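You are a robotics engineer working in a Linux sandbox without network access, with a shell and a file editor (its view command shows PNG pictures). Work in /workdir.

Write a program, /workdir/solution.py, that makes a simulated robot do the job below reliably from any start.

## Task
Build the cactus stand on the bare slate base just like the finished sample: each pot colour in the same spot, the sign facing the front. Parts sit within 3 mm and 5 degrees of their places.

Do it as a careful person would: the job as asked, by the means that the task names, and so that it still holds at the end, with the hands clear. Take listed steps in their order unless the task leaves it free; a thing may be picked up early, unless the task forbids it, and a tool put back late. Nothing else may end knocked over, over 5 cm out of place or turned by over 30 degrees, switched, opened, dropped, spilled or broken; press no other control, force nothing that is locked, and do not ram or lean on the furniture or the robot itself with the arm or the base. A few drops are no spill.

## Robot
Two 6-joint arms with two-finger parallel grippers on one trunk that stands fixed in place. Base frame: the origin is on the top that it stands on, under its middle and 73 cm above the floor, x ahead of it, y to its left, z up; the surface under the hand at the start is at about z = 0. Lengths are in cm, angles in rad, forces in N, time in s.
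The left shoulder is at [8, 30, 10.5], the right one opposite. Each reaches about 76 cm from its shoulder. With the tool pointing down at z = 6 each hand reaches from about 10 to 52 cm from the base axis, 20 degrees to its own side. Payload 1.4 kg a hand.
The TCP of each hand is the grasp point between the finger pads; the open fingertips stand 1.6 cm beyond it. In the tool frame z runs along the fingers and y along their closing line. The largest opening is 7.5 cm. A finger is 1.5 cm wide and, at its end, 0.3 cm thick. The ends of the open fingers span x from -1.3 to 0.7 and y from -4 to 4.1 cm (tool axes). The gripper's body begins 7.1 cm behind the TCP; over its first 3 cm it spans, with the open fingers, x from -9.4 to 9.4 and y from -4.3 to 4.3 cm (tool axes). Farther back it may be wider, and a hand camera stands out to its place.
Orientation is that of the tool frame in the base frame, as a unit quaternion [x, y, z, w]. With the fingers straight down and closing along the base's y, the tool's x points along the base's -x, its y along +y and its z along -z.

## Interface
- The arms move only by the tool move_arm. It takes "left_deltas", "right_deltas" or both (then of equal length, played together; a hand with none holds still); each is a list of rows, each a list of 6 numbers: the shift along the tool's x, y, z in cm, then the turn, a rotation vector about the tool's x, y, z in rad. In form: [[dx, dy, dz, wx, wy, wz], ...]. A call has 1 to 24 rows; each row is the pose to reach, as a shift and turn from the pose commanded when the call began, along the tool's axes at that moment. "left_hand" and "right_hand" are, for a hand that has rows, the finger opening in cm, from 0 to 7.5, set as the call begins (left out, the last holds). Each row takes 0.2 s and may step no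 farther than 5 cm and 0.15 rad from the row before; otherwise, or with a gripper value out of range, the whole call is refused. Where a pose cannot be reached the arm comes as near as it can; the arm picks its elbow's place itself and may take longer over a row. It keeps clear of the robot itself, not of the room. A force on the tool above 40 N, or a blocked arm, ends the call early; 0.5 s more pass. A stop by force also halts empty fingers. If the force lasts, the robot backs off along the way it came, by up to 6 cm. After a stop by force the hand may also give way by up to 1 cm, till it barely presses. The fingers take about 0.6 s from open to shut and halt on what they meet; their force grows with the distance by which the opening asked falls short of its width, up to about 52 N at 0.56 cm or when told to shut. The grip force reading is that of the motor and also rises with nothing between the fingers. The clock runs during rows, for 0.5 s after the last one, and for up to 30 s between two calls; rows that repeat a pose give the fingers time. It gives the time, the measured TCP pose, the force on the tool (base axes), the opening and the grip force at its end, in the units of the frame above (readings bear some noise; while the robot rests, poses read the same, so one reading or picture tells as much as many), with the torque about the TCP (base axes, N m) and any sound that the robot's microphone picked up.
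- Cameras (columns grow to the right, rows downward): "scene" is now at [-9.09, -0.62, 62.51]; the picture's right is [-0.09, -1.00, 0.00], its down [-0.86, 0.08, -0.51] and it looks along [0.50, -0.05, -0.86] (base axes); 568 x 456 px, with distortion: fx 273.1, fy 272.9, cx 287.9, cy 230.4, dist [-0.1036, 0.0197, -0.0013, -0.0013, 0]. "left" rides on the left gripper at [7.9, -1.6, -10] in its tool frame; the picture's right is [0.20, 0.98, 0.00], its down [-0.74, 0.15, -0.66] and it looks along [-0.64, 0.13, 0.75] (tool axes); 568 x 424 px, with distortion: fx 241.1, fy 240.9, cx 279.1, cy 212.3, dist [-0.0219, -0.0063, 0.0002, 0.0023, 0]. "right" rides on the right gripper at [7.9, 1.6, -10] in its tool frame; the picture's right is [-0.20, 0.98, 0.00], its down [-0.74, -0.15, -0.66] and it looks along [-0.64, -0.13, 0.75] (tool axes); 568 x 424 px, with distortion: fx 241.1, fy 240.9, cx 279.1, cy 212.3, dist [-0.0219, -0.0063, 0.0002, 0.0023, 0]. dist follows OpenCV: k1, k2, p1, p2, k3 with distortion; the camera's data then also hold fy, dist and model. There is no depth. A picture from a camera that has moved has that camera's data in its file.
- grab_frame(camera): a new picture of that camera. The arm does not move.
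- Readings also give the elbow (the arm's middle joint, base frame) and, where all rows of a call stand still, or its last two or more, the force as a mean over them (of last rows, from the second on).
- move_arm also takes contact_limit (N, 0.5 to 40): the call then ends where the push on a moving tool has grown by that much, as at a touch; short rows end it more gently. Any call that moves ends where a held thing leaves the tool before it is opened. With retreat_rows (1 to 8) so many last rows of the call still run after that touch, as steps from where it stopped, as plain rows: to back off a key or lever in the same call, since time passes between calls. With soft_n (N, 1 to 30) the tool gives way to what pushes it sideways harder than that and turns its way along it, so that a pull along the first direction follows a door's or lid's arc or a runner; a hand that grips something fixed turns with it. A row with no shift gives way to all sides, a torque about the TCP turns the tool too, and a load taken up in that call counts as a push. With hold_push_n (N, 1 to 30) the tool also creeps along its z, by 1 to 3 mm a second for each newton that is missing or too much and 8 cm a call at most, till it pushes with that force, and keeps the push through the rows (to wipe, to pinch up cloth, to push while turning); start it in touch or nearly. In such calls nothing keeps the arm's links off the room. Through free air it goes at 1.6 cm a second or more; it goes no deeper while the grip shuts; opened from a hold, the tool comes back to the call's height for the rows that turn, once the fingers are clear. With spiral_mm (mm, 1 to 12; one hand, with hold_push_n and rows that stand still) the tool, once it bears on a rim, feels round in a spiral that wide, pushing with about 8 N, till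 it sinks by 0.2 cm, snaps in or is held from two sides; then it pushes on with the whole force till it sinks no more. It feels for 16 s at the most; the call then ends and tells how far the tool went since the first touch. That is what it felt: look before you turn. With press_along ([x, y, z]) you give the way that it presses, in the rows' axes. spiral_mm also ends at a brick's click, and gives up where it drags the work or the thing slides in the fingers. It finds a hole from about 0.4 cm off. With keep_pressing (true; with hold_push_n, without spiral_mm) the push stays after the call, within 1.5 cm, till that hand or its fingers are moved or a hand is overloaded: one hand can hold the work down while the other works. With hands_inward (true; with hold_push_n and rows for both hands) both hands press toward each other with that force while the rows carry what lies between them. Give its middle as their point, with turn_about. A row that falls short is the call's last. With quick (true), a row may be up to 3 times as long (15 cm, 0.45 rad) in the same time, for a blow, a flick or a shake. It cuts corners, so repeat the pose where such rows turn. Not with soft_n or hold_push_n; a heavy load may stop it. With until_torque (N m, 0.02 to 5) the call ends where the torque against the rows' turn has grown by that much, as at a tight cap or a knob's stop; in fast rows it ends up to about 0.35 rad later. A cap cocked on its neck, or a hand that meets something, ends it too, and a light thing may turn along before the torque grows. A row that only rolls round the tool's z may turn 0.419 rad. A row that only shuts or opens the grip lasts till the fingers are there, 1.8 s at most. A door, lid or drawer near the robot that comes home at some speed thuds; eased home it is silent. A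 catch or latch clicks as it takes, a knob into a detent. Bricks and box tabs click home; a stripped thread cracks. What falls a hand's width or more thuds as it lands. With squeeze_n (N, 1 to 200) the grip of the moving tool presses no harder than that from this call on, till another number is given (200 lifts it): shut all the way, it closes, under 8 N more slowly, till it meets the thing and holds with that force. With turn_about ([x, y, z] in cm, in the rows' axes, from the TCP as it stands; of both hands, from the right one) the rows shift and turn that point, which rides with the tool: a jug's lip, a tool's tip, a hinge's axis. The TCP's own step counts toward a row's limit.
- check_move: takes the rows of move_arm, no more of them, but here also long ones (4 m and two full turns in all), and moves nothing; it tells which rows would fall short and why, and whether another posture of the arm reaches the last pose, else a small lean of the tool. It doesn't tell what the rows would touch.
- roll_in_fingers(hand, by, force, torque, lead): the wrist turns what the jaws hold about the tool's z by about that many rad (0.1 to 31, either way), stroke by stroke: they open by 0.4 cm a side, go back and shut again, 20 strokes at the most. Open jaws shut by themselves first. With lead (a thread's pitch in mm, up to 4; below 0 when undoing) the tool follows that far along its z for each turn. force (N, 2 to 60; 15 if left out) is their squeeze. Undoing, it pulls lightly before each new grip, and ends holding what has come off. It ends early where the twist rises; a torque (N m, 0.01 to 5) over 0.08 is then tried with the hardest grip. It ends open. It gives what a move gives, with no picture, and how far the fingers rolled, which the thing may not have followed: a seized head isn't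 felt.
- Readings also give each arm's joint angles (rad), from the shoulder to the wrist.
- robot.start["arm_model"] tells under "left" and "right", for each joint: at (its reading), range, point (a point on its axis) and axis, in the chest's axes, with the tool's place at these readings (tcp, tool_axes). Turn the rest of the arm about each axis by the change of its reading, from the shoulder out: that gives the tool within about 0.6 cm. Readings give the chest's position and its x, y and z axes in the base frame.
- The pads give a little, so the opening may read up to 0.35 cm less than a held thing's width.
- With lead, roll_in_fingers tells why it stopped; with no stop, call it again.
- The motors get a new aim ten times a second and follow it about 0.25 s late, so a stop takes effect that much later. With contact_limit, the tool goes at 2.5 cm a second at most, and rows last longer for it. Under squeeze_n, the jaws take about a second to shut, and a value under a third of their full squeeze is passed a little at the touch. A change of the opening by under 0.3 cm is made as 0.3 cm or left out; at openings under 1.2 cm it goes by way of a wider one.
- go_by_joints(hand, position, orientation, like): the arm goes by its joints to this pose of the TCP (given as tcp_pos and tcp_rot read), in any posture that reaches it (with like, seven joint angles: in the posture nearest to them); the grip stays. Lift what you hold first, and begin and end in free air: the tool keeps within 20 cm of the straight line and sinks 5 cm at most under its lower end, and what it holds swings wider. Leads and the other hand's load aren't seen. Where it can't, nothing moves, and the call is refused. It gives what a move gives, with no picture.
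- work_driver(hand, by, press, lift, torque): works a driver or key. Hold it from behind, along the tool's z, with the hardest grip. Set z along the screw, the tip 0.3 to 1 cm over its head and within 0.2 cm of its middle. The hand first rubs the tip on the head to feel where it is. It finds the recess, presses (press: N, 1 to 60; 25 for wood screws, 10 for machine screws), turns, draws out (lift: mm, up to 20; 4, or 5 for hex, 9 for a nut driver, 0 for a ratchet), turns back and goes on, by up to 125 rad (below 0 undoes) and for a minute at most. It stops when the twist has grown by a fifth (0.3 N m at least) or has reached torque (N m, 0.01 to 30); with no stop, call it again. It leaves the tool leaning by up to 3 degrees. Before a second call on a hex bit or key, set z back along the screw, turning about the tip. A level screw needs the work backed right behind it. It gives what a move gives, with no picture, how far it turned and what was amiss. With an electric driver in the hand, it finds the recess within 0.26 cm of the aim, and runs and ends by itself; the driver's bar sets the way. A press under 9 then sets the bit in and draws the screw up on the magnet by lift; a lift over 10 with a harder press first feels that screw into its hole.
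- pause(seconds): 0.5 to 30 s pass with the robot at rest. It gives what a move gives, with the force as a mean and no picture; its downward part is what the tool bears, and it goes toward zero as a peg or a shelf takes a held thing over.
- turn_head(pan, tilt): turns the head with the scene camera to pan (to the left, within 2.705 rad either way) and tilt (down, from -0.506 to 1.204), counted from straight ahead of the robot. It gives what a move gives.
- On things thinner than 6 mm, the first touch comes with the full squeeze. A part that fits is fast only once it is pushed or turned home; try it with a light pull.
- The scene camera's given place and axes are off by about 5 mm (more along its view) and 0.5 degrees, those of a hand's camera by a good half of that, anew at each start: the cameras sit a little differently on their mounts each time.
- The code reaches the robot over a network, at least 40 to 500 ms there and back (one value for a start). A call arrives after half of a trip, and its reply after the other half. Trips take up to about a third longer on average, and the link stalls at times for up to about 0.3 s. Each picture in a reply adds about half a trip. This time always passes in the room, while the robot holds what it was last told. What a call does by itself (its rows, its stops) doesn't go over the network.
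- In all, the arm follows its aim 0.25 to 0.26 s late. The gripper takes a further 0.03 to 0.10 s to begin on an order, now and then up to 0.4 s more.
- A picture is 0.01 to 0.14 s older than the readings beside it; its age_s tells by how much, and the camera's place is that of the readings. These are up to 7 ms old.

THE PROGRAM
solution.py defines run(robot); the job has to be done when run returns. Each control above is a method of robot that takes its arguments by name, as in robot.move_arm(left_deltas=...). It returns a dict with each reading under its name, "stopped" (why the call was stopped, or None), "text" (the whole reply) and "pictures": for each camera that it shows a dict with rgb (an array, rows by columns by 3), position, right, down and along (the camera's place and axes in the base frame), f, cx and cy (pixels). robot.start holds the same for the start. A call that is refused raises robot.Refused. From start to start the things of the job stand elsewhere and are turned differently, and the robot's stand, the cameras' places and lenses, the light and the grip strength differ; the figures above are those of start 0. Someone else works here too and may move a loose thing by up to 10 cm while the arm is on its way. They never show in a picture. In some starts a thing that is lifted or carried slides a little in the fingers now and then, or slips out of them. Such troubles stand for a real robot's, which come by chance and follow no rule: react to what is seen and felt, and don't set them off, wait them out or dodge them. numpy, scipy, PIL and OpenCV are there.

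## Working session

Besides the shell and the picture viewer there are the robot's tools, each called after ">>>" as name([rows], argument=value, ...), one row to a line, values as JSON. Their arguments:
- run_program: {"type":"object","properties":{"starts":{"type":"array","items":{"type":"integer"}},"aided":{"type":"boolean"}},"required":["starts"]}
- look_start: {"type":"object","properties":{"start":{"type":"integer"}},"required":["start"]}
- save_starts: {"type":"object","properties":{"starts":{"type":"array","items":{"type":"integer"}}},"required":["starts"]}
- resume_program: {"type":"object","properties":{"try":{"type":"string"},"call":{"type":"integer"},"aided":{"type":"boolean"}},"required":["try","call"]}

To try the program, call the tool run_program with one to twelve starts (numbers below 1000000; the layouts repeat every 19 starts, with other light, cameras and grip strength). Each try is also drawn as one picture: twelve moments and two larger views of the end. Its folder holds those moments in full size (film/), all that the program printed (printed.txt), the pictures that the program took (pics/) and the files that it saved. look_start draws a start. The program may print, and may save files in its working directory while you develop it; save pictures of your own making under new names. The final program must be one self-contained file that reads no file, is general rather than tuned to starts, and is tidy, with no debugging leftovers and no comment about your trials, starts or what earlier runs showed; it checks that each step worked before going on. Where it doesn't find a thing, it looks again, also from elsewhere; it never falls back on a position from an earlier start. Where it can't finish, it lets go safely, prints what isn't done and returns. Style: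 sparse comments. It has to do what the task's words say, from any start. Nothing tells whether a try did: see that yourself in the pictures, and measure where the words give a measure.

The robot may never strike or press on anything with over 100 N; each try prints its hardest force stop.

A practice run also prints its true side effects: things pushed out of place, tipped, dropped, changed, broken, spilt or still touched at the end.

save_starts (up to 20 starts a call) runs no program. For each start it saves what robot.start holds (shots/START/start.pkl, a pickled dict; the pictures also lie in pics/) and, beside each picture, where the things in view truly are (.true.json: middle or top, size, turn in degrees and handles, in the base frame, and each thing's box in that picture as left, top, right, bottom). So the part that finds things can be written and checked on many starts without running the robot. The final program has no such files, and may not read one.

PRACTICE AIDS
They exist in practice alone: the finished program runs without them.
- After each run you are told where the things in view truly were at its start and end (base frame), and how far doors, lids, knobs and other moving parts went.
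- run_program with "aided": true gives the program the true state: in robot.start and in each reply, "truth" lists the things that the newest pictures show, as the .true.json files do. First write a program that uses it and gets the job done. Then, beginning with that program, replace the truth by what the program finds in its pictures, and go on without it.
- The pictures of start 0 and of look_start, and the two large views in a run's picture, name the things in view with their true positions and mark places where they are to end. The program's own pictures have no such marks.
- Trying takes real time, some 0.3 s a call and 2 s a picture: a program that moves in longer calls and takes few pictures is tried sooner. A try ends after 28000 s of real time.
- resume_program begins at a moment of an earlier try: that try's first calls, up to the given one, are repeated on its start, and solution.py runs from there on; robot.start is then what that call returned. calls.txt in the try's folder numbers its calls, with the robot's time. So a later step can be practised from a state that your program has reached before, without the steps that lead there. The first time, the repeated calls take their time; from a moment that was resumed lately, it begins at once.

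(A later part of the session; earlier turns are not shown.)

```bash
cd /workdir && cat src/b_shapes.py && cat src/e_room.py && cat dev.py && cat src/g_note.py && cat x_dev.py e10.py 2>/dev/null; ls src
```

```text
# ---------------------------------------------------------------- the kit and the gripper

SOLID, CREASE, DARK, WARM, PLAIN, RIM, LIMB, FAINT = range(8)


class Shape:
    """Edges to look for, and convex solids that hide what lies behind them."""

    def __init__(self, colour, step=0.2, halo=0.0):
        self.colour, self.step, self.halo = np.array(colour, float), step, halo
        self.lines, self.solids = [], []

    def line(self, a, b, n1, n2, kind=SOLID, trim=0.08):
        self.lines.append((np.array(a, float), np.array(b, float), unit(n1), unit(n2), kind, trim))

    def box(self, x, y, z):
        self.solids.append(np.array(list(itertools.product(x, y, z)), float))

    def loop(self, corners, normal, kind, inward=False, trim=0.08):
        """The border of a face whose corners run anticlockwise about its normal."""
        for a, b in zip(corners, np.roll(corners, -1, 0)):
            self.line(a, b, normal, np.cross(b - a, normal) * (-1 if inward else 1), kind, trim)

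    def prism(self, corners, depth):
        """The edges of a face swept along depth; its corners run anticlockwise about depth."""
        corners, depth = np.array(corners, float), np.array(depth, float)
        self.loop(corners + depth, unit(depth), SOLID)
        self.loop(corners[::-1], -unit(depth), SOLID)
        for a, b, c in zip(np.roll(corners, 1, 0), corners, np.roll(corners, -1, 0)):
            if np.cross(b - a, c - b) @ depth > 0:
                self.line(b, b + depth, np.cross(b - a, depth), np.cross(c - b, depth))

    def finish(self):
        rows = []
        for k, (a, b, n1, n2, kind, trim) in enumerate(self.lines):
            length = np.linalg.norm(b - a)
            count = max(1, int(round((length - 2 * trim) / self.step)))
            for t in (trim + (np.arange(count) + 0.5) / count * (length - 2 * trim)) / length:
                rows.append(np.r_[a + t * (b - a), (b - a) / length, n1, n2, kind, k, t])
        self.rows = np.array(rows).reshape(-1, 15)
        faces = [np.unique(ConvexHull(s).equations.round(5), axis=0) for s in self.solids]
        most = max([len(f) for f in faces], default=0)
        self.planes = np.array([np.vstack([f] + [f[:1]] * (most - len(f))) for f in faces])
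        self.corners = np.vstack(self.solids) if self.solids else np.zeros((1, 3))
        self.centre = (self.corners.min(0) + self.corners.max(0)) / 2
        self.radius = np.linalg.norm(self.corners - self.centre, axis=1).max()
        self.blocks = np.array([np.r_[s.min(0), s.max(0), 0] for s in self.solids])
        return self

    def skin(self, step):
        """Points along the edges of its solids."""
        out = []
        for s in self.solids:
            for face in ConvexHull(s).simplices:
                for a, b in itertools.combinations(s[face], 2):
                    out.append(np.linspace(a, b, 2 + int(np.linalg.norm(b - a) / step)))
        out = np.vstack(out)
        return out[np.unique(np.round(out / step * 1.5), axis=0, return_index=True)[1]]

    def points(self, eye):
        r = self.rows
        return r[:, :3], r[:, 3:6], r[:, 6:9], r[:, 9:12], r[:, 12].astype(int), r[:, 13:]


def rectangle(x, y, z):
    return np.array([(x[0], y[0], z), (x[1], y[0], z), (x[1], y[1], z), (x[0], y[1], z)], float)


def circle(x, y, z, r, n=20):
    a = np.arange(n) * 2 * np.pi / n
    return np.c_[x + r * np.cos(a), y + r * np.sin(a), np.full(n, z)]


@functools.lru_cache(64)
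def gripper_shape(side, opening):
    """The fingers at this opening and the body behind them, in the tool's frame."""
    S = Shape((1, 1, 1), halo=0.06)
    for s in (1, -1):
        def at(x, y, z):
            return np.array([x, s * (opening / 2 + y), z])

        def pad(x, z):
            return at(x, 0.047 * (1.6 - z) - 0.02, z)

        near = [pad(0.55, 1.6), pad(0.52, -5)]
        far = [pad(-0.54, 1.6), pad(-2.2, 0), pad(-4.74, -3)]
        back = [at(0.55, 0.27, 1.6), at(0.55, 0.75, -1.08), at(0.52, 2.41, -5)]
        face = (0, -s, -0.047)
        S.line(*near, face, EX, LIMB, 0.15)
        S.line(near[0], far[0], face, EZ, LIMB, 0.15)
        S.line(near[0], back[0], EX, EZ, LIMB, 0.05)
        for a, b in zip(far, far[1:]):
            S.line(a, b, face, np.cross(b - a, EY) * np.sign(np.cross(b - a, EY)[2]), LIMB, 0.15)
        for a, b in zip(back, back[1:]):
            S.line(a, b, EX, np.cross(b - a, EX) * np.sign(s * np.cross(b - a, EX)[1]), LIMB, 0.15)
        waist = [pad(0.55, -1.08), pad(-3.15, -1.08), back[1], at(-3.15, 0.75, -1.08)]
        S.solids.append(np.array([near[0], far[0], far[1], back[0], at(-0.54, 0.27, 1.6)] + waist))
        S.solids.append(np.array(waist + [far[2], back[2], at(-6.5, 2.41, -5), pad(-6.5, -5), pad(0.55, -6.3),
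                                          at(0.55, 2.5, -6.3), pad(-8, -6.8), at(-8, 2.5, -6.8)]))
    S.box((-9, 1.2), (-4.6, 4.6), (-12, -7.25))
    S.box((-9, 1.1), sorted(side * (np.array([3.6, -2.5]) - opening / 2)), (-7.6, -6.45))
    S.box((-9, -0.8), sorted(side * (np.array([0.0, 2.6]) + opening / 2)), (-7.8, -6.0))
    return S.finish()


def block_shape(x, y, z):
    S = Shape((1, 1, 1))
    S.box(x, y, z)
    return S.finish()


# A stand's frame: x to its back, y to its left, z up from the table.
WOOD, SLATE, GREEN = (178, 152, 104), (135, 142, 152), (92, 150, 122)
BASE_TOP, SLOT_X, SLOT_Y, TONGUE = 1.6, 0.6, 5.8, 0.82
STEP_X, STEP_Z, TAB = (-3.93, -0.73, 2.47), (2.0, 4.4, 6.8), 0.85
POST_X, POST_Z, FORK, NOTCH = 4.8, 12.68, 1.15, 1.0
BOARD_TOP, POCKET_Y, POCKET = 0.8, 2.4, 0.5
POT_TOP, POT_BAND, PLANT_TOP = 1.98, 1.33, 4.6
RACK_TOP, RACK_Y, HOLDER_FLOOR = 1.35, 2.5, 0.3


def base_shape():
    S = Shape(SLATE, 0.25)
    S.prism(rectangle((-6.3, 6.3), (-7.5, 7.5), 0), BASE_TOP * EZ)
    S.lines = [line for line in S.lines if max(line[0][2], line[1][2]) > 1]
    S.box((-6.3, 6.3), (-7.5, 7.5), (0, BASE_TOP))
    for y in (SLOT_Y, -SLOT_Y):
        S.loop(rectangle((SLOT_X - 3.51, SLOT_X + 3.51), (y - 0.21, y + 0.21), BASE_TOP), EZ, DARK, True)
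    S.loop(rectangle((-6.07, -5.27), (-3.5, 3.5), BASE_TOP), EZ, WARM, True)
    return S.finish()


def panel_shape():
    S = Shape(WOOD)
    border = []
    for x, z in zip(STEP_X, STEP_Z):
        front, top = round(x - 1.57, 2), z + TAB
        border += [(front, z), (x - 0.6, z), (x - 0.6, top - 0.1), (x - 0.5, top), (x + 0.5, top),
                   (x + 0.6, top - 0.1), (x + 0.6, z), (front + 3.2, z)]
        S.box((front, 5.5), (-0.2, 0.2), (0, z))
        S.box((x - 0.6, x + 0.6), (-0.2, 0.2), (z, top))
    floor = POST_Z - FORK
    border += [(4.1, POST_Z), (POST_X - 0.25, POST_Z), (POST_X - 0.25, floor), (POST_X + 0.25, floor),
               (POST_X + 0.25, POST_Z), (5.5, POST_Z), (5.5, 0), (3.5, 0), (3.5, -TONGUE),
               (-3.5, -TONGUE), (-3.5, 0), (-5.5, 0)]
    S.box((4.1, 5.5), (-0.2, 0.2), (0, floor))
    S.box((4.1, POST_X - 0.25), (-0.2, 0.2), (floor, POST_Z))
    S.box((POST_X + 0.25, 5.5), (-0.2, 0.2), (floor, POST_Z))
    S.box((-3.5, 3.5), (-0.2, 0.2), (-TONGUE, 0))
    S.prism([(x, -0.2, z) for x, z in border], 0.4 * EY)
    S.lines = [line for line in S.lines if max(line[0][2], line[1][2]) > -0.1]
    return S.finish()


def board_shape():
    S = Shape(GREEN)
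    S.prism(rectangle((-1.5, 1.5), (-6.8, 6.8), 0.3), (BOARD_TOP - 0.3) * EZ)
    S.box((-1.5, 1.5), (-6.8, 6.8), (0, BOARD_TOP))
    for s in (1, -1):
        S.loop(rectangle((-0.62, 0.62), (s * SLOT_Y - 0.22, s * SLOT_Y + 0.22), BOARD_TOP), EZ, DARK, True)
        S.loop(circle(0, s * POCKET_Y, BOARD_TOP, 0.82, 24), EZ, RIM, True, 0)
    return S.finish()


def sign_shape():
    S = Shape(WOOD)
    border = [(-6.8, 0)]
    for y in (-SLOT_Y, SLOT_Y):
        border += [(y - 0.22, 0), (y - 0.22, NOTCH), (y + 0.22, NOTCH), (y + 0.22, 0)]
    S.prism([(-0.2, y, z) for y, z in border + [(6.8, 0), (6.8, 2.8), (-6.8, 2.8)]], 0.4 * EX)
    for y in (5, -5):
        S.line((-0.2, y, 0.2), (-0.2, y, 2.6), -EX, y * EY, WARM)
    S.box((-0.2, 0.2), (-6.8, 6.8), (NOTCH, 2.8))
    S.box((-0.2, 0.2), (-5.58, 5.58), (0, NOTCH))
    S.box((-0.2, 0.2), (6.02, 6.8), (0, NOTCH))
    S.box((-0.2, 0.2), (-6.8, -6.02), (0, NOTCH))
    return S.finish()


class PotShape(Shape):
    """A round pot: its outline depends on where it is seen from."""
    WALLS = ((0, 0.68, POT_BAND, 0.88), (POT_BAND, 1.0, POT_TOP, 1.02))

    def __init__(self):
        super().__init__((1, 1, 1), 0.12)
        self.solids = [np.vstack([circle(0, 0, z0, r0 - 0.02, 12), circle(0, 0, z1, r1 - 0.02, 12)])
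                       for z0, r0, z1, r1 in self.WALLS]
        self.solids.append(np.vstack([circle(0, 0, POT_TOP, 0.55, 8), circle(0, 0, PLANT_TOP, 0.55, 8)]))
        self.finish()
        self.blocks = np.array([[0, 0, 0.9, 0, 0, PLANT_TOP - 0.8, 1.0]])

    def points(self, eye):
        facing, rows = np.arctan2(eye[1], eye[0]), []
        for r, z, half, faint in ((0.68, 0, 1.25, 0), (1.0, POT_BAND, 1.4, 1.1), (1.02, POT_TOP, 2.4, 1.5),
                                  (0.885, POT_TOP, 2.1, 3)):
            for a in np.linspace(-half, half, int(2 * half * r / self.step)):
                n = np.array([np.cos(facing + a), np.sin(facing + a), 0])
                rows.append((r * n + z * EZ, np.cross(EZ, n), n, FAINT if abs(a) < faint else PLAIN))
        for z0, r0, z1, r1 in self.WALLS:
            k = (r1 - r0) / (z1 - z0)
            half = np.arccos(np.clip((r0 + k * (eye[2] - z0)) / np.hypot(*eye[:2]), -1, 1))
            for a, z in itertools.product((facing - half, facing + half), np.arange(z0 + 0.1, z1 - 0.05, self.step)):
                n = np.array([np.cos(a), np.sin(a), 0])
                rows.append(((r0 + k * (z - z0)) * n + z * EZ, unit(k * n + EZ), n, PLAIN))
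        P, along, out, kind = map(np.array, zip(*rows))
        return P, along, unit(eye - P), out, kind, np.zeros((len(P), 2))


def sample_shape():
    S = Shape(GREEN)
    S.box((-6.3, 6.3), (-7.5, 7.5), (0, BASE_TOP))
    for x, z in zip(np.array(STEP_X) + SLOT_X, np.array(STEP_Z) + BASE_TOP):
        S.prism(rectangle((x - 1.5, x + 1.5), (-6.8, 6.8), z + 0.3), (BOARD_TOP - 0.3) * EZ)
        S.box((x - 1.5, 6.1), (-6.8, 6.8), (0, z + BOARD_TOP))
        for y in (POCKET_Y, -POCKET_Y):
            S.box((x - 1, x + 1), (y - 1, y + 1), (z, z + BOARD_TOP - POCKET + PLANT_TOP))
    S.box((4.7, 6.1), (-6.8, 6.8), (0, 15))
    return S.finish()


def neighbours_shape():
    """The other kits, the cards and the window sill that stand round the rack, in its frame."""
    S = Shape((1, 1, 1))
    for box in (((-8.7, 3.7), (12.3, 24.7), (0, 0.8)), ((-22.5, -12.5), (14, 24), (0, 3)),
                ((-20, -15), (16.5, 21.5), (0, 6.4)), ((-23, 5), (27, 46), (0, 5)), ((-24, 8), (46, 76), (0, 15.5)),
                ((-23.5, -9.5), (-54.5, -45.5), (0, 1.8)), ((4, 25), (-100, -63), (0, 30)), ((22, 40), (-70, 70), (0, 30))):
        S.box(*box)
    return S.finish()


SAMPLE, NEIGHBOURS, POSTER = sample_shape(), neighbours_shape(), block_shape((0, 16), (0, 60), (-2, 31))
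RACK, HOLDER = block_shape((-4.6, 4.6), (-4.6, 4.6), (0, RACK_TOP)), block_shape((-1.2, 1.2), (-7.8, 7.8), (0, 0.85))
BASE, PANEL, BOARD, SIGN, POT = base_shape(), panel_shape(), board_shape(), sign_shape(), PotShape()


# ---------------------------------------------------------------- keeping clear of things

OVERHEAD = 7.0
FOOT = ConvexHull(np.vstack([rectangle((-3.6, 3.6), (-10, 10), 0), circle(0, 0, 6.4, 3.6, 8)])).equations


@functools.lru_cache(64)
def hand_points(side, opening):
    """Points that cover the hand, in the tool's frame, each with a radius."""
    fingers, body = Shape((1, 1, 1)), Shape((1, 1, 1))
    fingers.solids = gripper_shape(side, opening).solids[:4]
    body.box((-9.2, 0.7), (-4.2, 4.2), (-8.3, -6.9))
    body.box((-9, -7), (-2.5, 2.5), (-10.4, -8.3))
    wrist = [(-4.4, 0, z, 3.3) for z in (-11, -13.5, -16)]
    camera = [(8.4, 1.8 * side, -11.2, 2.1)] + [(x, 0.2 * side * x, -11.5, 1.8) for x in (0, 2, 4, 6)]
    return np.vstack([np.pad(fingers.skin(0.7), ((0, 0), (0, 1))),
                      np.pad(body.skin(0.9), ((0, 0), (0, 1)), constant_values=0.2), wrist, camera])


@functools.lru_cache(64)
def load_points(shape):
    return shape.skin(0.6)


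def post_shape(radius, height):
    S = block_shape((-radius, radius), (-radius, radius), (0, height))
    S.blocks = np.array([[0, 0, 0, 0, 0, max(height - radius, 0), radius]], float)
    return S


def distance(points, bodies):
    """Least distance from balls (x, y, z, radius) to the bodies' blocks."""
    least = 6.0
    for b in bodies:
        P = (points[:, :3] - b.T[:3, 3]) @ b.T[:3, :3]
        near = np.linalg.norm(P - b.shape.centre, axis=1) - points[:, 3] < b.shape.radius + least
        if near.any():
            B, P = b.shape.blocks, P[near, None]
            out = np.maximum(B[:, :3] - P, P - B[:, 3:6])
            d = np.linalg.norm(np.maximum(out, 0), axis=2) + np.minimum(out.max(2), 0)
            least = min(least, (d - B[:, 6] - points[near, 3:]).min())
    return least


def arm_points(arm, q, opening, load):
    """Balls that cover the hand, the forearm and a load (shape, pose in the tool's frame)."""
    T, joints = arm.tool_at(q), arm.chain(q)[2]
    balls = hand_points(arm.side, round(opening, 1))
    if load is not None:
        balls = np.vstack([balls, np.pad(apply(load[1], load_points(load[0])), ((0, 0), (0, 1)))])
    links = np.vstack([np.linspace(joints[2], joints[3], 8), (joints[3] + joints[4]) / 2, joints[4]])
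    return np.vstack([np.c_[apply(T, balls[:, :3]), balls[:, 3]], np.c_[links, np.full(len(links), 4.0)]])


def own_room(arm, q, opening):
    """Room to the zones round its leaning pole, its upper arms and its feet that the robot keeps a hand out of."""
    balls = hand_points(arm.side, round(opening, 1))
    T, _, joints = arm.chain(q)
    P, upper = apply(T, balls[:, :3]), joints[2] - joints[1]
    along = np.clip((P - joints[1]) @ upper / (upper @ upper), 0, 1)
    foot = (np.c_[P[:, 0], np.abs(P[:, 1]), P[:, 2]] - np.abs(joints[0]) * [1, 1, 0]) @ FOOT[:, :3].T + FOOT[:, 3]
    return (np.min([np.hypot(P[:, 0] + 0.145 * P[:, 2], P[:, 1]) - 5.4,
                    np.linalg.norm(P - joints[1] - along[:, None] * upper, axis=1) - 4.85,
                    np.hypot(P[:, 0] - joints[0, 0] - 1.2, P[:, 1] + 1.05 * joints[0, 1]) - 5.9,
                    foot.max(1) - 2.0], 0) - balls[:, 3]).min()


def clearance(arm, q, bodies, opening, load=None, floor=0.0):
    balls = arm_points(arm, q, opening, load)
    return min(distance(balls, bodies), (balls[:, 2] - balls[:, 3]).min() - floor, 3 * own_room(arm, q, opening))


def resample(arm, corners, step, turn):
    """Joint path through corners in steps of about so many cm or rad, slow at both ends."""
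    path = np.vstack([corners[:1]] + [np.linspace(a, b, 9)[1:] for a, b in zip(corners, corners[1:])])
    poses = [arm.chain(q)[0] for q in path]
    gaps = np.array([gap(a, b) for a, b in zip(poses, poses[1:])])
    length = np.maximum(np.linalg.norm(gaps[:, :3], axis=1) / step, np.linalg.norm(gaps[:, 3:], axis=1) / turn)
    length = np.r_[0, np.cumsum(length + 1e-6)]
    n = int(length[-1]) + 3
    pace = np.minimum(1, np.minimum(np.arange(1, n + 1) / 2, np.arange(n, 0, -1) / 3))
    at = np.cumsum(pace) / pace.sum() * length[-1]
    return np.array([np.interp(at, length, path[:, j]) for j in range(6)]).T


def route(arm, start, goal, bodies, opening, load, margin):
    """Corners of a joint path from start to goal that keeps the margin, over the top if need be."""
    def room(q):
        return clearance(arm, q, bodies, opening, load)

    def lowest(q):
        balls = arm_points(arm, q, opening, load)
        return (balls[:, 2] - balls[:, 3]).min()

    def climb(q, height, back):
        T, out = arm.tool_at(q), [q]
        rise = height - T[2, 3]
        for s in np.linspace(0, 1, 2 + int(rise / 4))[1:] if rise > 0.5 else ():
            way = EZ - back * (T[:3, 2] - T[2, 2] * EZ)
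            out.append(arm.solve(shifted(T, s * rise * way), out[-1])[0])
        return out

    ends = [(arm.tool_at(q)[:3, 3], room(q), lowest(q)) for q in (start, goal)]
    top = max(end[0][2] for end in ends)
    best = (-9, None)
    for height in [0, top, top + 3] + [h for h in (9, 12, 15, 18, 21, 24, 28, 32) if h > top + 4]:
        for back in (0, 0.7, -0.8) if height else (0,):
            corners = climb(start, height, back) + climb(goal, height, back)[::-1]
            worst = 9
            for q in resample(arm, corners, 1.2, 0.08):
                at = arm.tool_at(q)[:3, 3]
                need = min([margin] + [0.7 * free - 0.1 + 0.1 * np.linalg.norm(at - p) for p, free, _ in ends])
                high = min([OVERHEAD] + [low - 1 + 0.7 * np.linalg.norm((at - p)[:2]) for p, _, low in ends])
                worst = min(worst, room(q) - need, lowest(q) - high)
                if worst < best[0]:
                    break
            if worst >= 0:
                return corners
            best = max(best, (worst, corners), key=lambda b: b[0])
    return best[1] if best[0] > -0.5 * margin else None
import pickle,glob,sys,os,time
for f in sorted(glob.glob('/workdir/src/[a-z]_*.py')): exec(compile(open(f).read(),f,'exec'))
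np.set_printoptions(precision=3,suppress=True,linewidth=200)
def draw(view,bodies,others=(),sc=3,box=None,rot180=True,dots=True,gamma=0.8):
    im=cv2.resize((255*(view.rgb/255)**gamma).astype(np.uint8),None,fx=sc,fy=sc,interpolation=cv2.INTER_CUBIC)
    allb=list(bodies)+list(others); pts=[]
    for b in bodies:
        e=outline(view,b,allb)
        if not len(e['P']): continue
        d,st=edge_offsets(*edge_strength(view,b,e,2),1.5); pts.append(e['uv'])
        for uv,dd,s in zip(e['uv'],d,st):
            c=(0,255,0) if (abs(dd)<0.9 and s>2.5) else (255,0,0)
            if dots: cv2.circle(im,tuple(np.round(((uv+.5)*sc-.5)*8).astype(int)),8,c,-1,cv2.LINE_AA,3)
    if box=='auto' and pts:
        p=np.vstack(pts); lo=np.maximum(p.min(0)-12,0); hi=p.max(0)+12; im=im[int(lo[1]*sc):int(hi[1]*sc),int(lo[0]*sc):int(hi[0]*sc)]
    if rot180: im=im[::-1,::-1]
    if box is not None and box!='auto': im=im[int(box[1]*sc):int(box[3]*sc),int(box[0]*sc):int(box[2]*sc)]
    return np.ascontiguousarray(im)
def save(ims,cols=2,f='/workdir/tmp/a.png'):
    ims=list(ims); H=max(i.shape[0] for i in ims);W=max(i.shape[1] for i in ims)
    ims=[np.pad(i,((0,H-i.shape[0]),(0,W-i.shape[1]),(0,0))) for i in ims]
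    while len(ims)%cols: ims.append(ims[0]*0)
    cv2.imwrite(f,np.vstack([np.hstack(ims[i:i+cols]) for i in range(0,len(ims),cols)])[...,::-1].astype(np.uint8))
def rectify(v,T,w,h,s,ex=(0,-1,0),ey=(-1,0,0)):
    u,vv=np.meshgrid((np.arange(int(w*s))+.5)/s-w/2,(np.arange(int(h*s))+.5)/s-h/2)
    P=apply(T,u[...,None]*np.array(ex)+vv[...,None]*np.array(ey)); m=v.project(P).astype(np.float32)
    return np.clip(cv2.remap(v.rgb,m,None,cv2.INTER_CUBIC),0,255).astype(np.uint8)
from scipy.optimize import least_squares
def refit(build,par,obs,names=None,iters=3,reach=3,fixed=(),prior=None,verbose=True):
    """build(par,item)->shape ; obs: list of dict(view,body,others,key(pose group),dof mask,item)"""
    keys=[k for k in par if k not in fixed]
    groups=list(dict.fromkeys(o['key'] for o in obs)); mask={o['key']:np.array(o.get('dof',[1]*6),bool) for o in obs}
    for it in range(iters):
        data=[]
        for o in obs:
            b=o['body']; b.shape=build(par,o.get('item')); v=o['view']
            e=outline(v,b,[b]+list(o.get('others',())))
            if not len(e['P']): continue
            d,st=edge_offsets(*edge_strength(v,b,e,reach),0.6*reach+.3); ok=st>3
            w=(st**2/(st**2+64)*np.minimum(e['size']/3,1.5)*np.where(e['kind']==CREASE,.5,1))**.5
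            data.append((o,e['ids'][ok],(e['uv']+d[:,None]*e['n'])[ok],e['n'][ok],w[ok],b.in_camera(v)))
        def res(x):
            p=dict(par); p.update(zip(keys,x)); cache={}; out=[]
            for o,ids,tg,n,w,C in data:
                k=o.get('item')
                if k not in cache:
                    sh=build(p,k,False); cache[k]=np.array([l[0] for l in sh.lines]),np.array([l[1] for l in sh.lines])
                A,B=cache[k]; i=ids[:,0].astype(int); P=A[i]+ids[:,1:]*(B[i]-A[i])
                g=len(keys)+6*groups.index(o['key'])
                out.append(((o['view'].pixels(apply(nudge(C,x[g:g+6]*mask[o['key']]),P))-tg)*n).sum(1)*w)
            out.append((x[:len(keys)]-[par[k] for k in keys])*3); out.append(x[len(keys):]*0.1)
            return np.concatenate(out)
        x0=np.r_[[par[k] for k in keys],np.zeros(6*len(groups))]
        r=least_squares(res,x0,loss='cauchy',f_scale=0.5,max_nfev=12)
        par.update(zip(keys,r.x)); done=set()
        for o in obs:
            g=len(keys)+6*groups.index(o['key'])
            if id(o['body']) not in done: o['body'].T=nudge(o['body'].T,r.x[g:g+6]*mask[o['key']]); done.add(id(o['body']))
            o['body'].shape=build(par,o.get('item'))
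    sd=np.sqrt(np.diag(np.linalg.inv(r.jac.T@r.jac)))*0.5
    if verbose: print('n',len(r.fun),'mad',np.median(np.abs(r.fun)).round(3),' '.join(f'{k}={par[k]:.3f}({s:.3f})' for k,s in zip(keys,sd)))
    return par
def tcp_of(r,h): return pose(r[h+'_tcp_pos'],Rotation.from_quat(r[h+'_tcp_rot']).as_matrix())
def mount(h):
    s=1 if h=='right' else -1
    return pose([7.9,1.64*s,-10.05],Rotation.from_matrix(np.array([[-.203*s,.979,0],[-.7395,-.153*s,-.656],[-.642,-.133*s,.755]]).T).as_matrix())
def view_of(rec):
    v=View.__new__(View); v.rgb=rec['rgb'].astype(np.float32); v.h,v.w=v.rgb.shape[:2]; v.f,v.c,v.dist,v.told,T=rec['cam']; v.T=T.copy(); return v
def load(n):
    f=sorted(glob.glob('/workdir/runs/%s*/log.pkl'%n)); return pickle.load(open(f[-1],'rb'))
def up(rec,s=1):
    im=rec['rgb'][::-1,::-1] if rec['arm'] else rec['rgb']
    return cv2.resize(np.ascontiguousarray(im),None,fx=s,fy=s,interpolation=cv2.INTER_AREA if s<1 else cv2.INTER_CUBIC)
def shape_of(n):
    for k,s in (('base',BASE),('panel',PANEL),('board',BOARD),('sign',SIGN)):
        if n.startswith(k): return s
    return POT
def scene_of(rec):
    v=view_of(rec); G=Body(gripper_shape(1 if rec['arm']=='right' else -1,round(rec['width'],2)),inv(rec['mount']),rides=True)
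    bs=[Body(shape_of(n),T.copy(),rides=r,name=n) for n,T,r,_,_ in rec['bodies']]
    if rec.get('load') and not any(b.rides for b in bs): bs.append(Body(shape_of(rec['load'][0]),rec['load'][1].copy(),rides=True,name=rec['load'][0]))
    return v,bs,G
def show(L,idx,sc=2,cols=2,box='auto',dots=True):
    ims=[]
    for i in idx:
        v,bs,G=scene_of(L[i]); im=draw(v,bs,[G],sc=sc,box=box,dots=dots); cv2.putText(im,str(i),(5,20),0,.7,(255,255,0),2); ims.append(im)
    save(ims,cols)
def show(L,idx,sc=2,cols=2,box='auto',dots=True):
    ims=[]
    for i in idx:
        v,bs,G=scene_of(L[i]); im=draw(v,bs,[G],sc=sc,box=box,dots=dots); cv2.putText(im,str(i),(5,20),0,.7,(255,255,0),2); ims.append(im)
    H=max(i.shape[0] for i in ims); rows=[np.hstack([np.pad(m,((0,H-m.shape[0]),(0,4),(0,0))) for m in ims[k:k+cols]]) for k in range(0,len(ims),cols)]
    W=max(r.shape[1] for r in rows); im=np.vstack([np.pad(r,((0,0),(0,W-r.shape[1]),(0,0))) for r in rows]); s=min(1,1700/W,1400/im.shape[0])
    cv2.imwrite('/workdir/tmp/a.png',cv2.resize(im,None,fx=s,fy=s,interpolation=cv2.INTER_AREA)[...,::-1])
def unsnap(f):
    class U(pickle.Unpickler):
        def persistent_load(self,k): return None if k=='robot' else globals()[k]
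    return U(open(sorted(glob.glob('/workdir/runs/'+f))[-1],'rb')).load()[1:]


#DEBUG>
import pickle, time
np.set_printoptions(precision=2, suppress=True, linewidth=200)
LOG = []; STEPS = []; OUT = open('log.txt', 'w')
def note(tag, arm=None, view=None, bodies=(), **kw):
    rec = dict(tag=tag, kw=kw, arm=arm and arm.name)
    if arm is not None:
        rec.update(q=arm.q.copy(), aim=arm.aim.copy(), tool=arm.tool, mount=arm.mount.copy(), width=arm.width, play=arm.play.copy(), errors=arm.errors.copy(), force=arm.force, torque=arm.torque, motor=arm.motor.copy())
    if view is not None:
        rec.update(rgb=view.rgb.astype(np.uint8), cam=(view.f, view.c, view.dist, view.told, view.T.copy()),
                   bodies=[(b.name, b.T.copy(), b.rides, b.seen, b.shown) for b in bodies], load=arm and arm.load and (arm.load.name, arm.load.T.copy()))
    LOG.append(rec)
    def f(v):
        try: return np.array2string(np.asarray(v, float).round(2), separator=',').replace(' ', '')
        except Exception: return str(v)
    print(len(LOG) - 1, tag, arm.name[0] if arm else '', *[f'{k}={f(v)}' for k, v in kw.items()], file=OUT, flush=True)
def dump():
    pickle.dump(LOG, open('log.pkl', 'wb')); pickle.dump(STEPS, open('steps.pkl', 'wb'))
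#<DEBUG


WALL = {}; T0 = time.time()
class Counted:
    def __init__(self, robot, n=0): self._r, self.n = robot, n
    def __getattr__(self, k):
        v = getattr(self._r, k)
        if k in ('start', 'Refused') or not callable(v): return v
        def call(**kw):
            self.n += 1
            t = time.time(); out = v(**kw); w = WALL.setdefault(k, [0, 0]); w[0] += 1; w[1] += time.time() - t
            self.last = out
            return out
        return call

NAMED = ('BASE', 'PANEL', 'BOARD', 'SIGN', 'POT', 'SAMPLE', 'RACK', 'HOLDER', 'POSTER', 'NEIGHBOURS')
def snapshot(job, tag, **extra):
    class P(pickle.Pickler):
        def persistent_id(self, o):
            if o is job.robot: return 'robot'
            for k in NAMED:
                if k in globals() and o is globals()[k]: return k
            if isinstance(o, type) and globals().get(o.__name__) is o: return o.__name__
    with open('snap_%03d_%s.pkl' % (job.robot.n, tag), 'wb') as f: P(f).dump((job.robot.n, job, extra))
    note('snapshot %d %s' % (job.robot.n, tag))

def restore(robot):
    import base64, io, zlib
    R = Counted(robot)
    class U(pickle.Unpickler):
        def persistent_load(self, k): return R if k == 'robot' else globals()[k]
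    R.n, job, extra = U(io.BytesIO(zlib.decompress(base64.b64decode(STATE)))).load()
    return job, extra

def timing(): print('wall %d cpu %d' % (time.time() - T0, time.process_time()), {k: (n, round(t)) for k, (n, t) in WALL.items()})


def run(robot):
    B, ex = restore(robot) if STATE else (Job(Counted(robot)), {})
    try:
        try:
            if not STATE: B.prepare()
            if 'P' in ex: ex['P'].run()
            B.build()
        except (Trouble, robot.Refused) as e:
            print('Giving up:', e)
        B.finish()
    finally:
        dump(); timing()
a_geom.py
b_shapes.py
c_vision.py
c_visionz.py
d_arm.py
e_room.py
f_calib.py
g_note.py
h_bench.py
i_survey.py
j_place.py
k_job.py
```

```bash
cd /workdir && ls runs | tail -12 && grep -n "" runs/032_start125/log.txt | sed -n '/pot_1_-1/,$p' | cut -c1-200 | head -90; sed -n 535,565p runs/032_start125/calls.txt | cut -c1-260
```

```text
030_start111
030_start96
031_start101
031_start102
031_start104
031_start112
032_start112
032_start113
032_start125
032_start128
033_start125
034_start125
301:295 snapshot 520 pot_1_-1 
302:296 plan ('pot', 1, -1) pot 9 r cost=0.92 lean=24. turn=0.
303:297 part pot 9 r score=0.74 d=[-0.29,0.44,-0.12,0.,-0.01,-0.] n=121.
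304:298 part pot 9 r score=0.8 d=[-0.14,-0.15,-0.04,0.,-0.,-0.] n=122.
305:299 settle r k=1. e=[-0.02,-0.05,-0.06,-0.32,0.12,0.41]
306:300 part pot 9 r score=0.8 d=[0.1,0.1,0.1,-0.,-0.,-0.] n=122.
307:301 settle r k=2. e=[-0.01,-0.05,0.05,-0.11,-0.14,0.78]
308:302 grip r w=1.92 e=[-0.01,-0.05,0.05,-0.11,-0.14,0.78] f=[-0.1,-1.1,0.3]
309:303 load r score=0.82 loose=5. d=[-0.,-0.07,0.02,-0.35,0.56,-0.] n=73. w=1.92
310:304 load r score=0.76 loose=5. d=[-0.04,-0.06,-0.02,-0.35,1.,-0.] n=72. w=1.92
311:305 stand r score=0.87 d=[-0.29,-0.12,-0.04,-0.32,0.27,-0.13] sd=[0.05,0.04,0.02] lean=[0.01,0.11]
312:306 aside l score=0.55 s2=0.86 d=[-0.06,-0.,0.03,-0.02,0.02,-0.] sd=[0.05,0.06,0.05] n=53.
313:307 snapshot 542 hover 
314:308 load r score=0.71 loose=5. d=[-0.01,-0.04,0.01,-0.05,0.5,0.] n=76. w=1.92
315:309 stand r score=0.83 d=[-0.1,-0.07,-0.06,-0.04,0.09,0.12] sd=[0.04,0.03,0.02] lean=[0.03,0.02]
316:310 aside l score=0.75 s2=0.83 d=[-0.23,-0.,0.12,-0.05,0.04,0.] sd=[0.05,0.06,0.05] n=63.
317:311 settle r k=0. e=[0.32,0.05,0.05,0.01,-0.69,0.22]
318:312 settle r k=1. e=[0.05,0.,0.02,-0.03,-0.11,0.37]
319:313 load r score=0.71 loose=5. d=[0.01,-0.06,0.02,-0.34,-0.07,0.] n=79. w=1.92
320:314 stand r score=0.86 d=[-0.05,-0.03,-0.02,-0.02,0.04,-0.] sd=[0.04,0.03,0.02] lean=[0.04,-0.03]
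321:315 aside l score=0.81 s2=0.83 d=[-0.02,-0.,0.03,-0.02,0.02,-0.] sd=[0.05,0.06,0.05] n=58.
322:316 settle r k=0. e=[0.02,-0.01,-0.05,0.22,-0.03,0.37]
323:317 aligned r e=[0.01,0.03,0.8,0.03,-0.4,-0.37] f=[-1.1,-0.2,1.2]
324:318 tap r e=[0.03,0.01,0.31,-0.45,0.22,-0.38] f=[0.,-0.4,0.8]
325:319 tap r e=[-0.,-0.,0.13,-0.64,0.54,-0.38] f=[0.7,-0.9,2.3]
326:320 load r score=0.84 loose=5. d=[-0.02,-0.05,-0.02,-0.07,0.27,0.] n=61. w=1.92
327:321 stand r score=0.82 d=[0.07,0.05,0.01,0.14,-0.25,0.03] sd=[0.04,0.03,0.02] lean=[-0.09,-0.14]
328:322 aside l score=0.84 s2=0.84 d=[0.02,0.,-0.,0.01,0.,-0.] sd=[0.05,0.06,0.05] n=45.
329:323 press r e=[0.01,-0.01,-0.03,-0.4,0.93,-0.4] f=[2.3,2.6,7.3]
330:324 stand r score=0.87 d=[0.32,0.05,0.05,-0.07,-0.2,-0.1] sd=[0.06,0.05,0.03] lean=[-0.19,-0.01]
331:325 placed pot 9 r ok=1. score=0.78 d=[-0.03,0.03,0.11,0.03,-0.94,-0.] n=97.
332:326 snapshot 563 pot_0_1 
333:327 plan ('pot', 0, 1) pot 10 r cost=0.58 lean=24. turn=0.
334:328 part pot 10 r score=0.86 d=[-0.1,0.17,0.01,0.,-0.,0.] n=114.
335:329 part pot 10 r score=0.85 d=[0.11,-0.15,0.01,-0.,-0.,0.] n=117.
336:330 settle r k=1. e=[0.08,0.01,0.05,0.14,-0.02,0.12]
337:331 part pot 10 r score=0.86 d=[0.13,-0.08,-0.01,-0.,-0.,-0.] n=117.
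338:332 settle r k=1. e=[-0.,-0.03,-0.06,0.28,0.31,-0.19]
339:333 grip r w=1.92 e=[-0.01,-0.03,-0.06,0.28,0.31,-0.19] f=[-2.,-0.3,-0.3]
340:334 load r score=0.84 loose=5. d=[-0.02,-0.02,-0.05,0.02,-0.41,0.] n=69. w=1.92
341:335 load r score=0.83 loose=5. d=[-0.04,-0.01,-0.03,-0.24,0.65,-0.] n=76. w=1.92
342:336 stand r score=0.88 d=[-0.46,-0.11,-0.02,-0.12,0.5,-0.01] sd=[0.05,0.05,0.02] lean=[0.07,-0.16]
343:337 aside l score=0.73 s2=0.82 d=[0.03,0.01,-0.05,-0.03,0.05,0.] sd=[0.03,0.06,0.04] n=48.
344:338 snapshot 584 hover 
345:339 load r score=0.83 loose=5. d=[0.02,-0.02,0.04,-0.21,-0.12,0.] n=73. w=1.92
346:340 stand r score=0.87 d=[0.11,0.02,0.01,0.07,-0.21,-0.05] sd=[0.04,0.03,0.01] lean=[0.22,-0.22]
347:341 aside l score=0.83 s2=0.83 d=[-0.03,-0.,0.01,-0.03,0.02,-0.] sd=[0.04,0.06,0.05] n=42.
348:342 settle r k=0. e=[0.24,0.21,-0.06,0.29,-0.45,0.08]
349:343 settle r k=1. e=[0.02,0.03,-0.,-0.09,0.02,-0.2]
350:344 load r score=0.88 loose=5. d=[-0.01,-0.02,-0.01,-0.29,0.28,0.] n=77. w=1.92
351:345 stand r score=0.87 d=[-0.01,0.03,0.,0.04,0.,0.] sd=[0.04,0.03,0.01] lean=[0.18,-0.22]
352:346 aside l score=0.79 s2=0.82 d=[-0.04,-0.,0.03,-0.02,-0.01,-0.] sd=[0.04,0.06,0.05] n=47.
353:347 settle r k=0. e=[0.07,0.05,-0.02,0.03,-0.25,-0.19]
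354:348 aligned r e=[-0.03,-0.02,0.77,0.3,-0.11,0.19] f=[-0.6,0.7,0.8]
355:349 tap r e=[-0.08,-0.07,0.2,-0.37,0.64,0.2] f=[-1.3,-0.7,0.6]
356:350 load r score=0.75 loose=5. d=[-0.02,-0.02,-0.01,-0.09,0.57,0.] n=57. w=1.92
357:351 stand r score=0.87 d=[0.08,0.08,0.03,0.16,-0.21,0.06] sd=[0.03,0.03,0.01] lean=[0.39,-0.1]
358:352 aside l score=0.6 s2=0.83 d=[0.06,-0.,-0.02,-0.,-0.01,-0.] sd=[0.05,0.06,0.06] n=20.
359:353 press r e=[-0.06,-0.06,0.06,-0.38,1.48,0.14] f=[-0.3,0.4,4.]
360:354 stand r score=0.89 d=[0.26,0.11,0.04,0.25,-0.16,0.01] sd=[0.06,0.06,0.02] lean=[0.35,-0.11]
361:355 placed pot 10 r ok=1. score=0.76 d=[-0.04,-0.01,-0.02,0.53,-0.14,-0.] n=102.
362:356 snapshot 604 pot_0_-1 
363:357 plan ('pot', 0, -1) pot 11 l cost=1.33 lean=24. turn=0.
364:358 part pot 11 l score=0.72 d=[-0.24,0.26,-0.01,-0.,-0.,0.] n=124.
365:359 part pot 11 l score=0.83 d=[0.6,-0.31,0.23,-0.,0.,-0.] n=117.
366:360 settle l k=3. e=[0.1,-0.03,0.3,-0.13,-0.53,0.06]
367:361 part pot 11 l score=0.87 d=[0.17,-0.04,0.06,-0.01,0.,-0.] n=117.
368:362 settle l k=1. e=[-0.02,-0.04,-0.02,-0.06,0.26,0.03]
369:363 grip l w=1.92 e=[-0.02,-0.04,-0.02,-0.06,0.26,0.03] f=[1.6,-6.5,2.2]
370:364 load l score=0.87 loose=5. d=[0.01,-0.01,-0.01,-0.35,-0.69,-0.] n=75. w=1.92
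371:365 load l score=0.95 loose=5. d=[-0.06,-0.02,-0.1,-0.34,0.05,0.] n=84. w=1.92
372:366 stand l score=0.88 d=[-0.04,-0.26,0.13,-0.67,-0.05,-0.35] sd=[0.05,0.05,0.02] lean=[0.25,-0.24]
373:367 aside r score=0.86 s2=0.77 d=[-0.02,0.,-0.02,0.01,-0.04,-0.] sd=[0.08,0.06,0.06] n=74.
374:368 snapshot 631 hover 
375:369 load l score=0.95 loose=5. d=[-0.,-0.,0.02,-0.06,0.33,-0.] n=84. w=1.92
376:370 stand l score=0.88 d=[-0.12,0.,-0.05,-0.09,0.07,0.14] sd=[0.04,0.04,0.01] lean=[0.17,-0.16]
377:371 aside r score=0.82 s2=0.76 d=[-0.06,0.02,0.05,0.09,0.02,-0.] sd=[0.07,0.05,0.05] n=72.
378:372 settle l k=0. e=[-0.08,-0.1,0.03,-0.63,-0.38,0.05]
379:373 settle l k=3. e=[-0.05,-0.,-0.05,0.19,-0.38,-1.58]
380:374 load l score=0.95 loose=5. d=[-0.,-0.02,-0.,-0.12,-0.04,-0.] n=85. w=1.92
381:375 stand l score=0.88 d=[-0.08,-0.08,-0.14,0.01,0.16,-0.18] sd=[0.04,0.04,0.01] lean=[0.17,-0.18]
382:376 aside r score=0.82 s2=0.76 d=[-0.01,0.,-0.,-0.01,0.02,0.] sd=[0.07,0.05,0.05] n=71.
383:377 settle l k=0. e=[-0.12,-0.04,-0.18,0.36,-0.2,-1.76]
384:378 settle l k=5. e=[-0.01,-0.01,-0.08,-0.13,-0.63,-0.36]
385:379 load l score=0.93 loose=5. d=[-0.,-0.01,0.,-0.1,0.04,-0.] n=85. w=1.92
386:380 stand l score=0.88 d=[0.01,0.,0.02,0.08,-0.04,-0.09] sd=[0.04,0.04,0.01] lean=[0.07,-0.05]
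387:381 aside r score=0.82 s2=0.76 d=[-0.01,0.,0.02,0.03,0.02,0.] sd=[0.06,0.05,0.05] n=71.
388:382 settle l k=0. e=[0.01,-0.01,-0.08,-0.11,-0.73,-0.45]
389:383 aligned l e=[0.,-0.02,0.83,-0.18,0.63,0.45] f=[1.,-2.4,0.4]
390:384 tap l e=[-0.08,0.23,0.02,0.82,0.97,0.48] f=[-1.,-0.4,2.4]
535 800.9 s move_arm
536 801.2 s grab_frame
537 802.1 s check_move
538 805.5 s move_arm
539 805.9 s grab_frame
540 808.8 s check_move
541 813.6 s move_arm
542 814.0 s grab_frame
543 815.7 s check_move
544 817.1 s move_arm
545 817.5 s grab_frame
546 818.5 s grab_frame
547 820.9 s move_arm
548 821.3 s grab_frame
549 822.5 s grab_frame
550 824.7 s move_arm
551 826.2 s move_arm
552 827.7 s move_arm
553 828.0 s grab_frame
554 828.9 s grab_frame
555 830.7 s move_arm
556 832.2 s move_arm
557 832.6 s check_move
558 834.0 s move_arm
559 834.9 s check_move
560 839.8 s move_arm
561 840.1 s check_move
562 841.5 s move_arm
563 841.9 s grab_frame
564 844.4 s check_move
565 847.4 s move_arm
```

```bash
cd /workdir; ls runs/033* runs/034*
```

```text
runs/033_start125:
calls.txt
film
film.png
pics
printed.txt
solution.py

runs/034_start125:
calls.txt
film
film.png
pics
printed.txt
solution.py
```

```bash
cd /workdir && cat runs/034_start125/solution.py; cat runs/033_start125/solution.py; ls runs/032_start125 | head -50; cat t26.py; tail -3 runs/033_start125/calls.txt runs/034_start125/calls.txt
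```

```text
def run(robot):
    for c in ("left", "right"):
        robot.grab_frame(camera=c)
    print(robot.start["text"][:1500])
def run(robot):
    for c in ("left", "right"):
        robot.grab_frame(camera=c)
    print(robot.start["text"][:1500])
calls.txt
film
film.png
log.pkl
log.txt
pics
printed.txt
snap_085_panel_1.pkl
snap_107_hover.pkl
snap_138_panel_-1.pkl
snap_168_hover.pkl
snap_202_board_0.pkl
snap_221_hover.pkl
snap_239_board_1.pkl
snap_270_hover.pkl
snap_293_board_2.pkl
snap_310_hover.pkl
snap_334_pot_2_1.pkl
snap_398_hover.pkl
snap_426_pot_2_-1.pkl
snap_451_hover.pkl
snap_476_pot_1_1.pkl
snap_498_hover.pkl
snap_520_pot_1_-1.pkl
snap_542_hover.pkl
snap_563_pot_0_1.pkl
snap_584_hover.pkl
snap_604_pot_0_-1.pkl
snap_631_hover.pkl
snap_660_sign.pkl
snap_687_hover.pkl
snap_731_end.pkl
solution.py
steps.pkl
exec(open('/workdir/dev.py').read())
L=load('032_start125')
job,ex=unsnap('032_start125/snap_563*')
pot=job.things['pot 6']; R,Lf=job.right,job.left
def setq(a,r): a.motor=r['motor'].copy(); a.play=r['play'].copy(); a.width=r['width']
setq(R,L[323]); setq(Lf,L[322]); R.width=3.2
def rep(a,path,w):
    for q in path:
        b=arm_points(a,q,w,None); d=np.array([distance(b[k:k+1],[pot]) for k in range(len(b))]); k=d.argmin()
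        print(a.name,'tcp',gap(job.base.T,a.tool_at(q))[:3].round(1),'d %.2f'%d[k],'tool pt',apply(inv(a.tool_at(q)),b[k,:3]).round(1),'in pot',apply(inv(pot.T),b[k,:3]).round(1))
p=R.line(backed(R.tool,1.0),pace=.5); rep(R,[R.q]+p,3.2); R.motor=p[-1]; R.play*=0
goal=job.stand_off(R,R.tool,3.0,3.2)
c=route(Lf,Lf.q,job.rest(Lf),job.obstacles()+[R.as_body()],7.5,None,2.0); print(len(c)); rep(Lf,resample(Lf,c,3.5,.11)[:9],7.5)
Lf.motor=job.rest(Lf)
c=route(R,R.q,goal,job.obstacles()+[Lf.as_body()],3.2,None,.3); print(len(c)); rep(R,resample(R,c,3.5,.11),3.2)tail: option used in invalid context -- 3
```

```bash
cd /workdir && python t26.py | head -8; ls runs/033_start125/pics runs/034_start125/pics; python - <<'E'
import cv2,glob,numpy as np
fs=sorted(glob.glob('/workdir/runs/03[34]_start125/pics/*.png'))
print(fs[-8:])
E
cat > solution.py <<'E'
def run(robot):
    robot.grab_frame(camera="left")
    r = robot.move_arm(right_deltas=[[0] * 6] * 3, right_hand=3.2)
    for c in ("left", "right"):
        robot.grab_frame(camera=c)
    print(r["text"][:900])
E
```

```text
right tcp [-0.8 -2.5  8.6] d 1.01 tool pt [-4.4  1.8 -2.5] in pot [-0.9  1.7  4.1]
right tcp [-0.9 -2.5  9. ] d 1.11 tool pt [-4.   1.8 -2.1] in pot [-1.2  1.7  3.9]
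right tcp [-1.  -2.5  9.4] d 1.20 tool pt [-4.   1.8 -2.1] in pot [-1.3  1.7  4.3]
right tcp [-1.  -2.5  9.6] d 1.27 tool pt [-3.6  1.7 -1.6] in pot [-1.5  1.7  3.8]
2
left tcp [-7.  13.3 14.8] d 6.00 tool pt [-8.  -6.3 -6.8] in pot [-15.1  11.9  16.6]
left tcp [-4.2 14.9 15.2] d 6.00 tool pt [-8.  -6.2 -6.8] in pot [-11.8  12.8  16.9]
left tcp [-1.6 16.8 15.6] d 6.00 tool pt [-8.  -6.3 -6.8] in pot [-8.6 14.1 17.2]
runs/033_start125/pics:
613_left.json
613_left.png
614_right.json
614_right.png

runs/034_start125/pics:
610_left.json
610_left.png
611_right.json
611_right.png
['/workdir/runs/033_start125/pics/613_left.png', '/workdir/runs/033_start125/pics/614_right.png', '/workdir/runs/034_start125/pics/610_left.png', '/workdir/runs/034_start125/pics/611_right.png']
```

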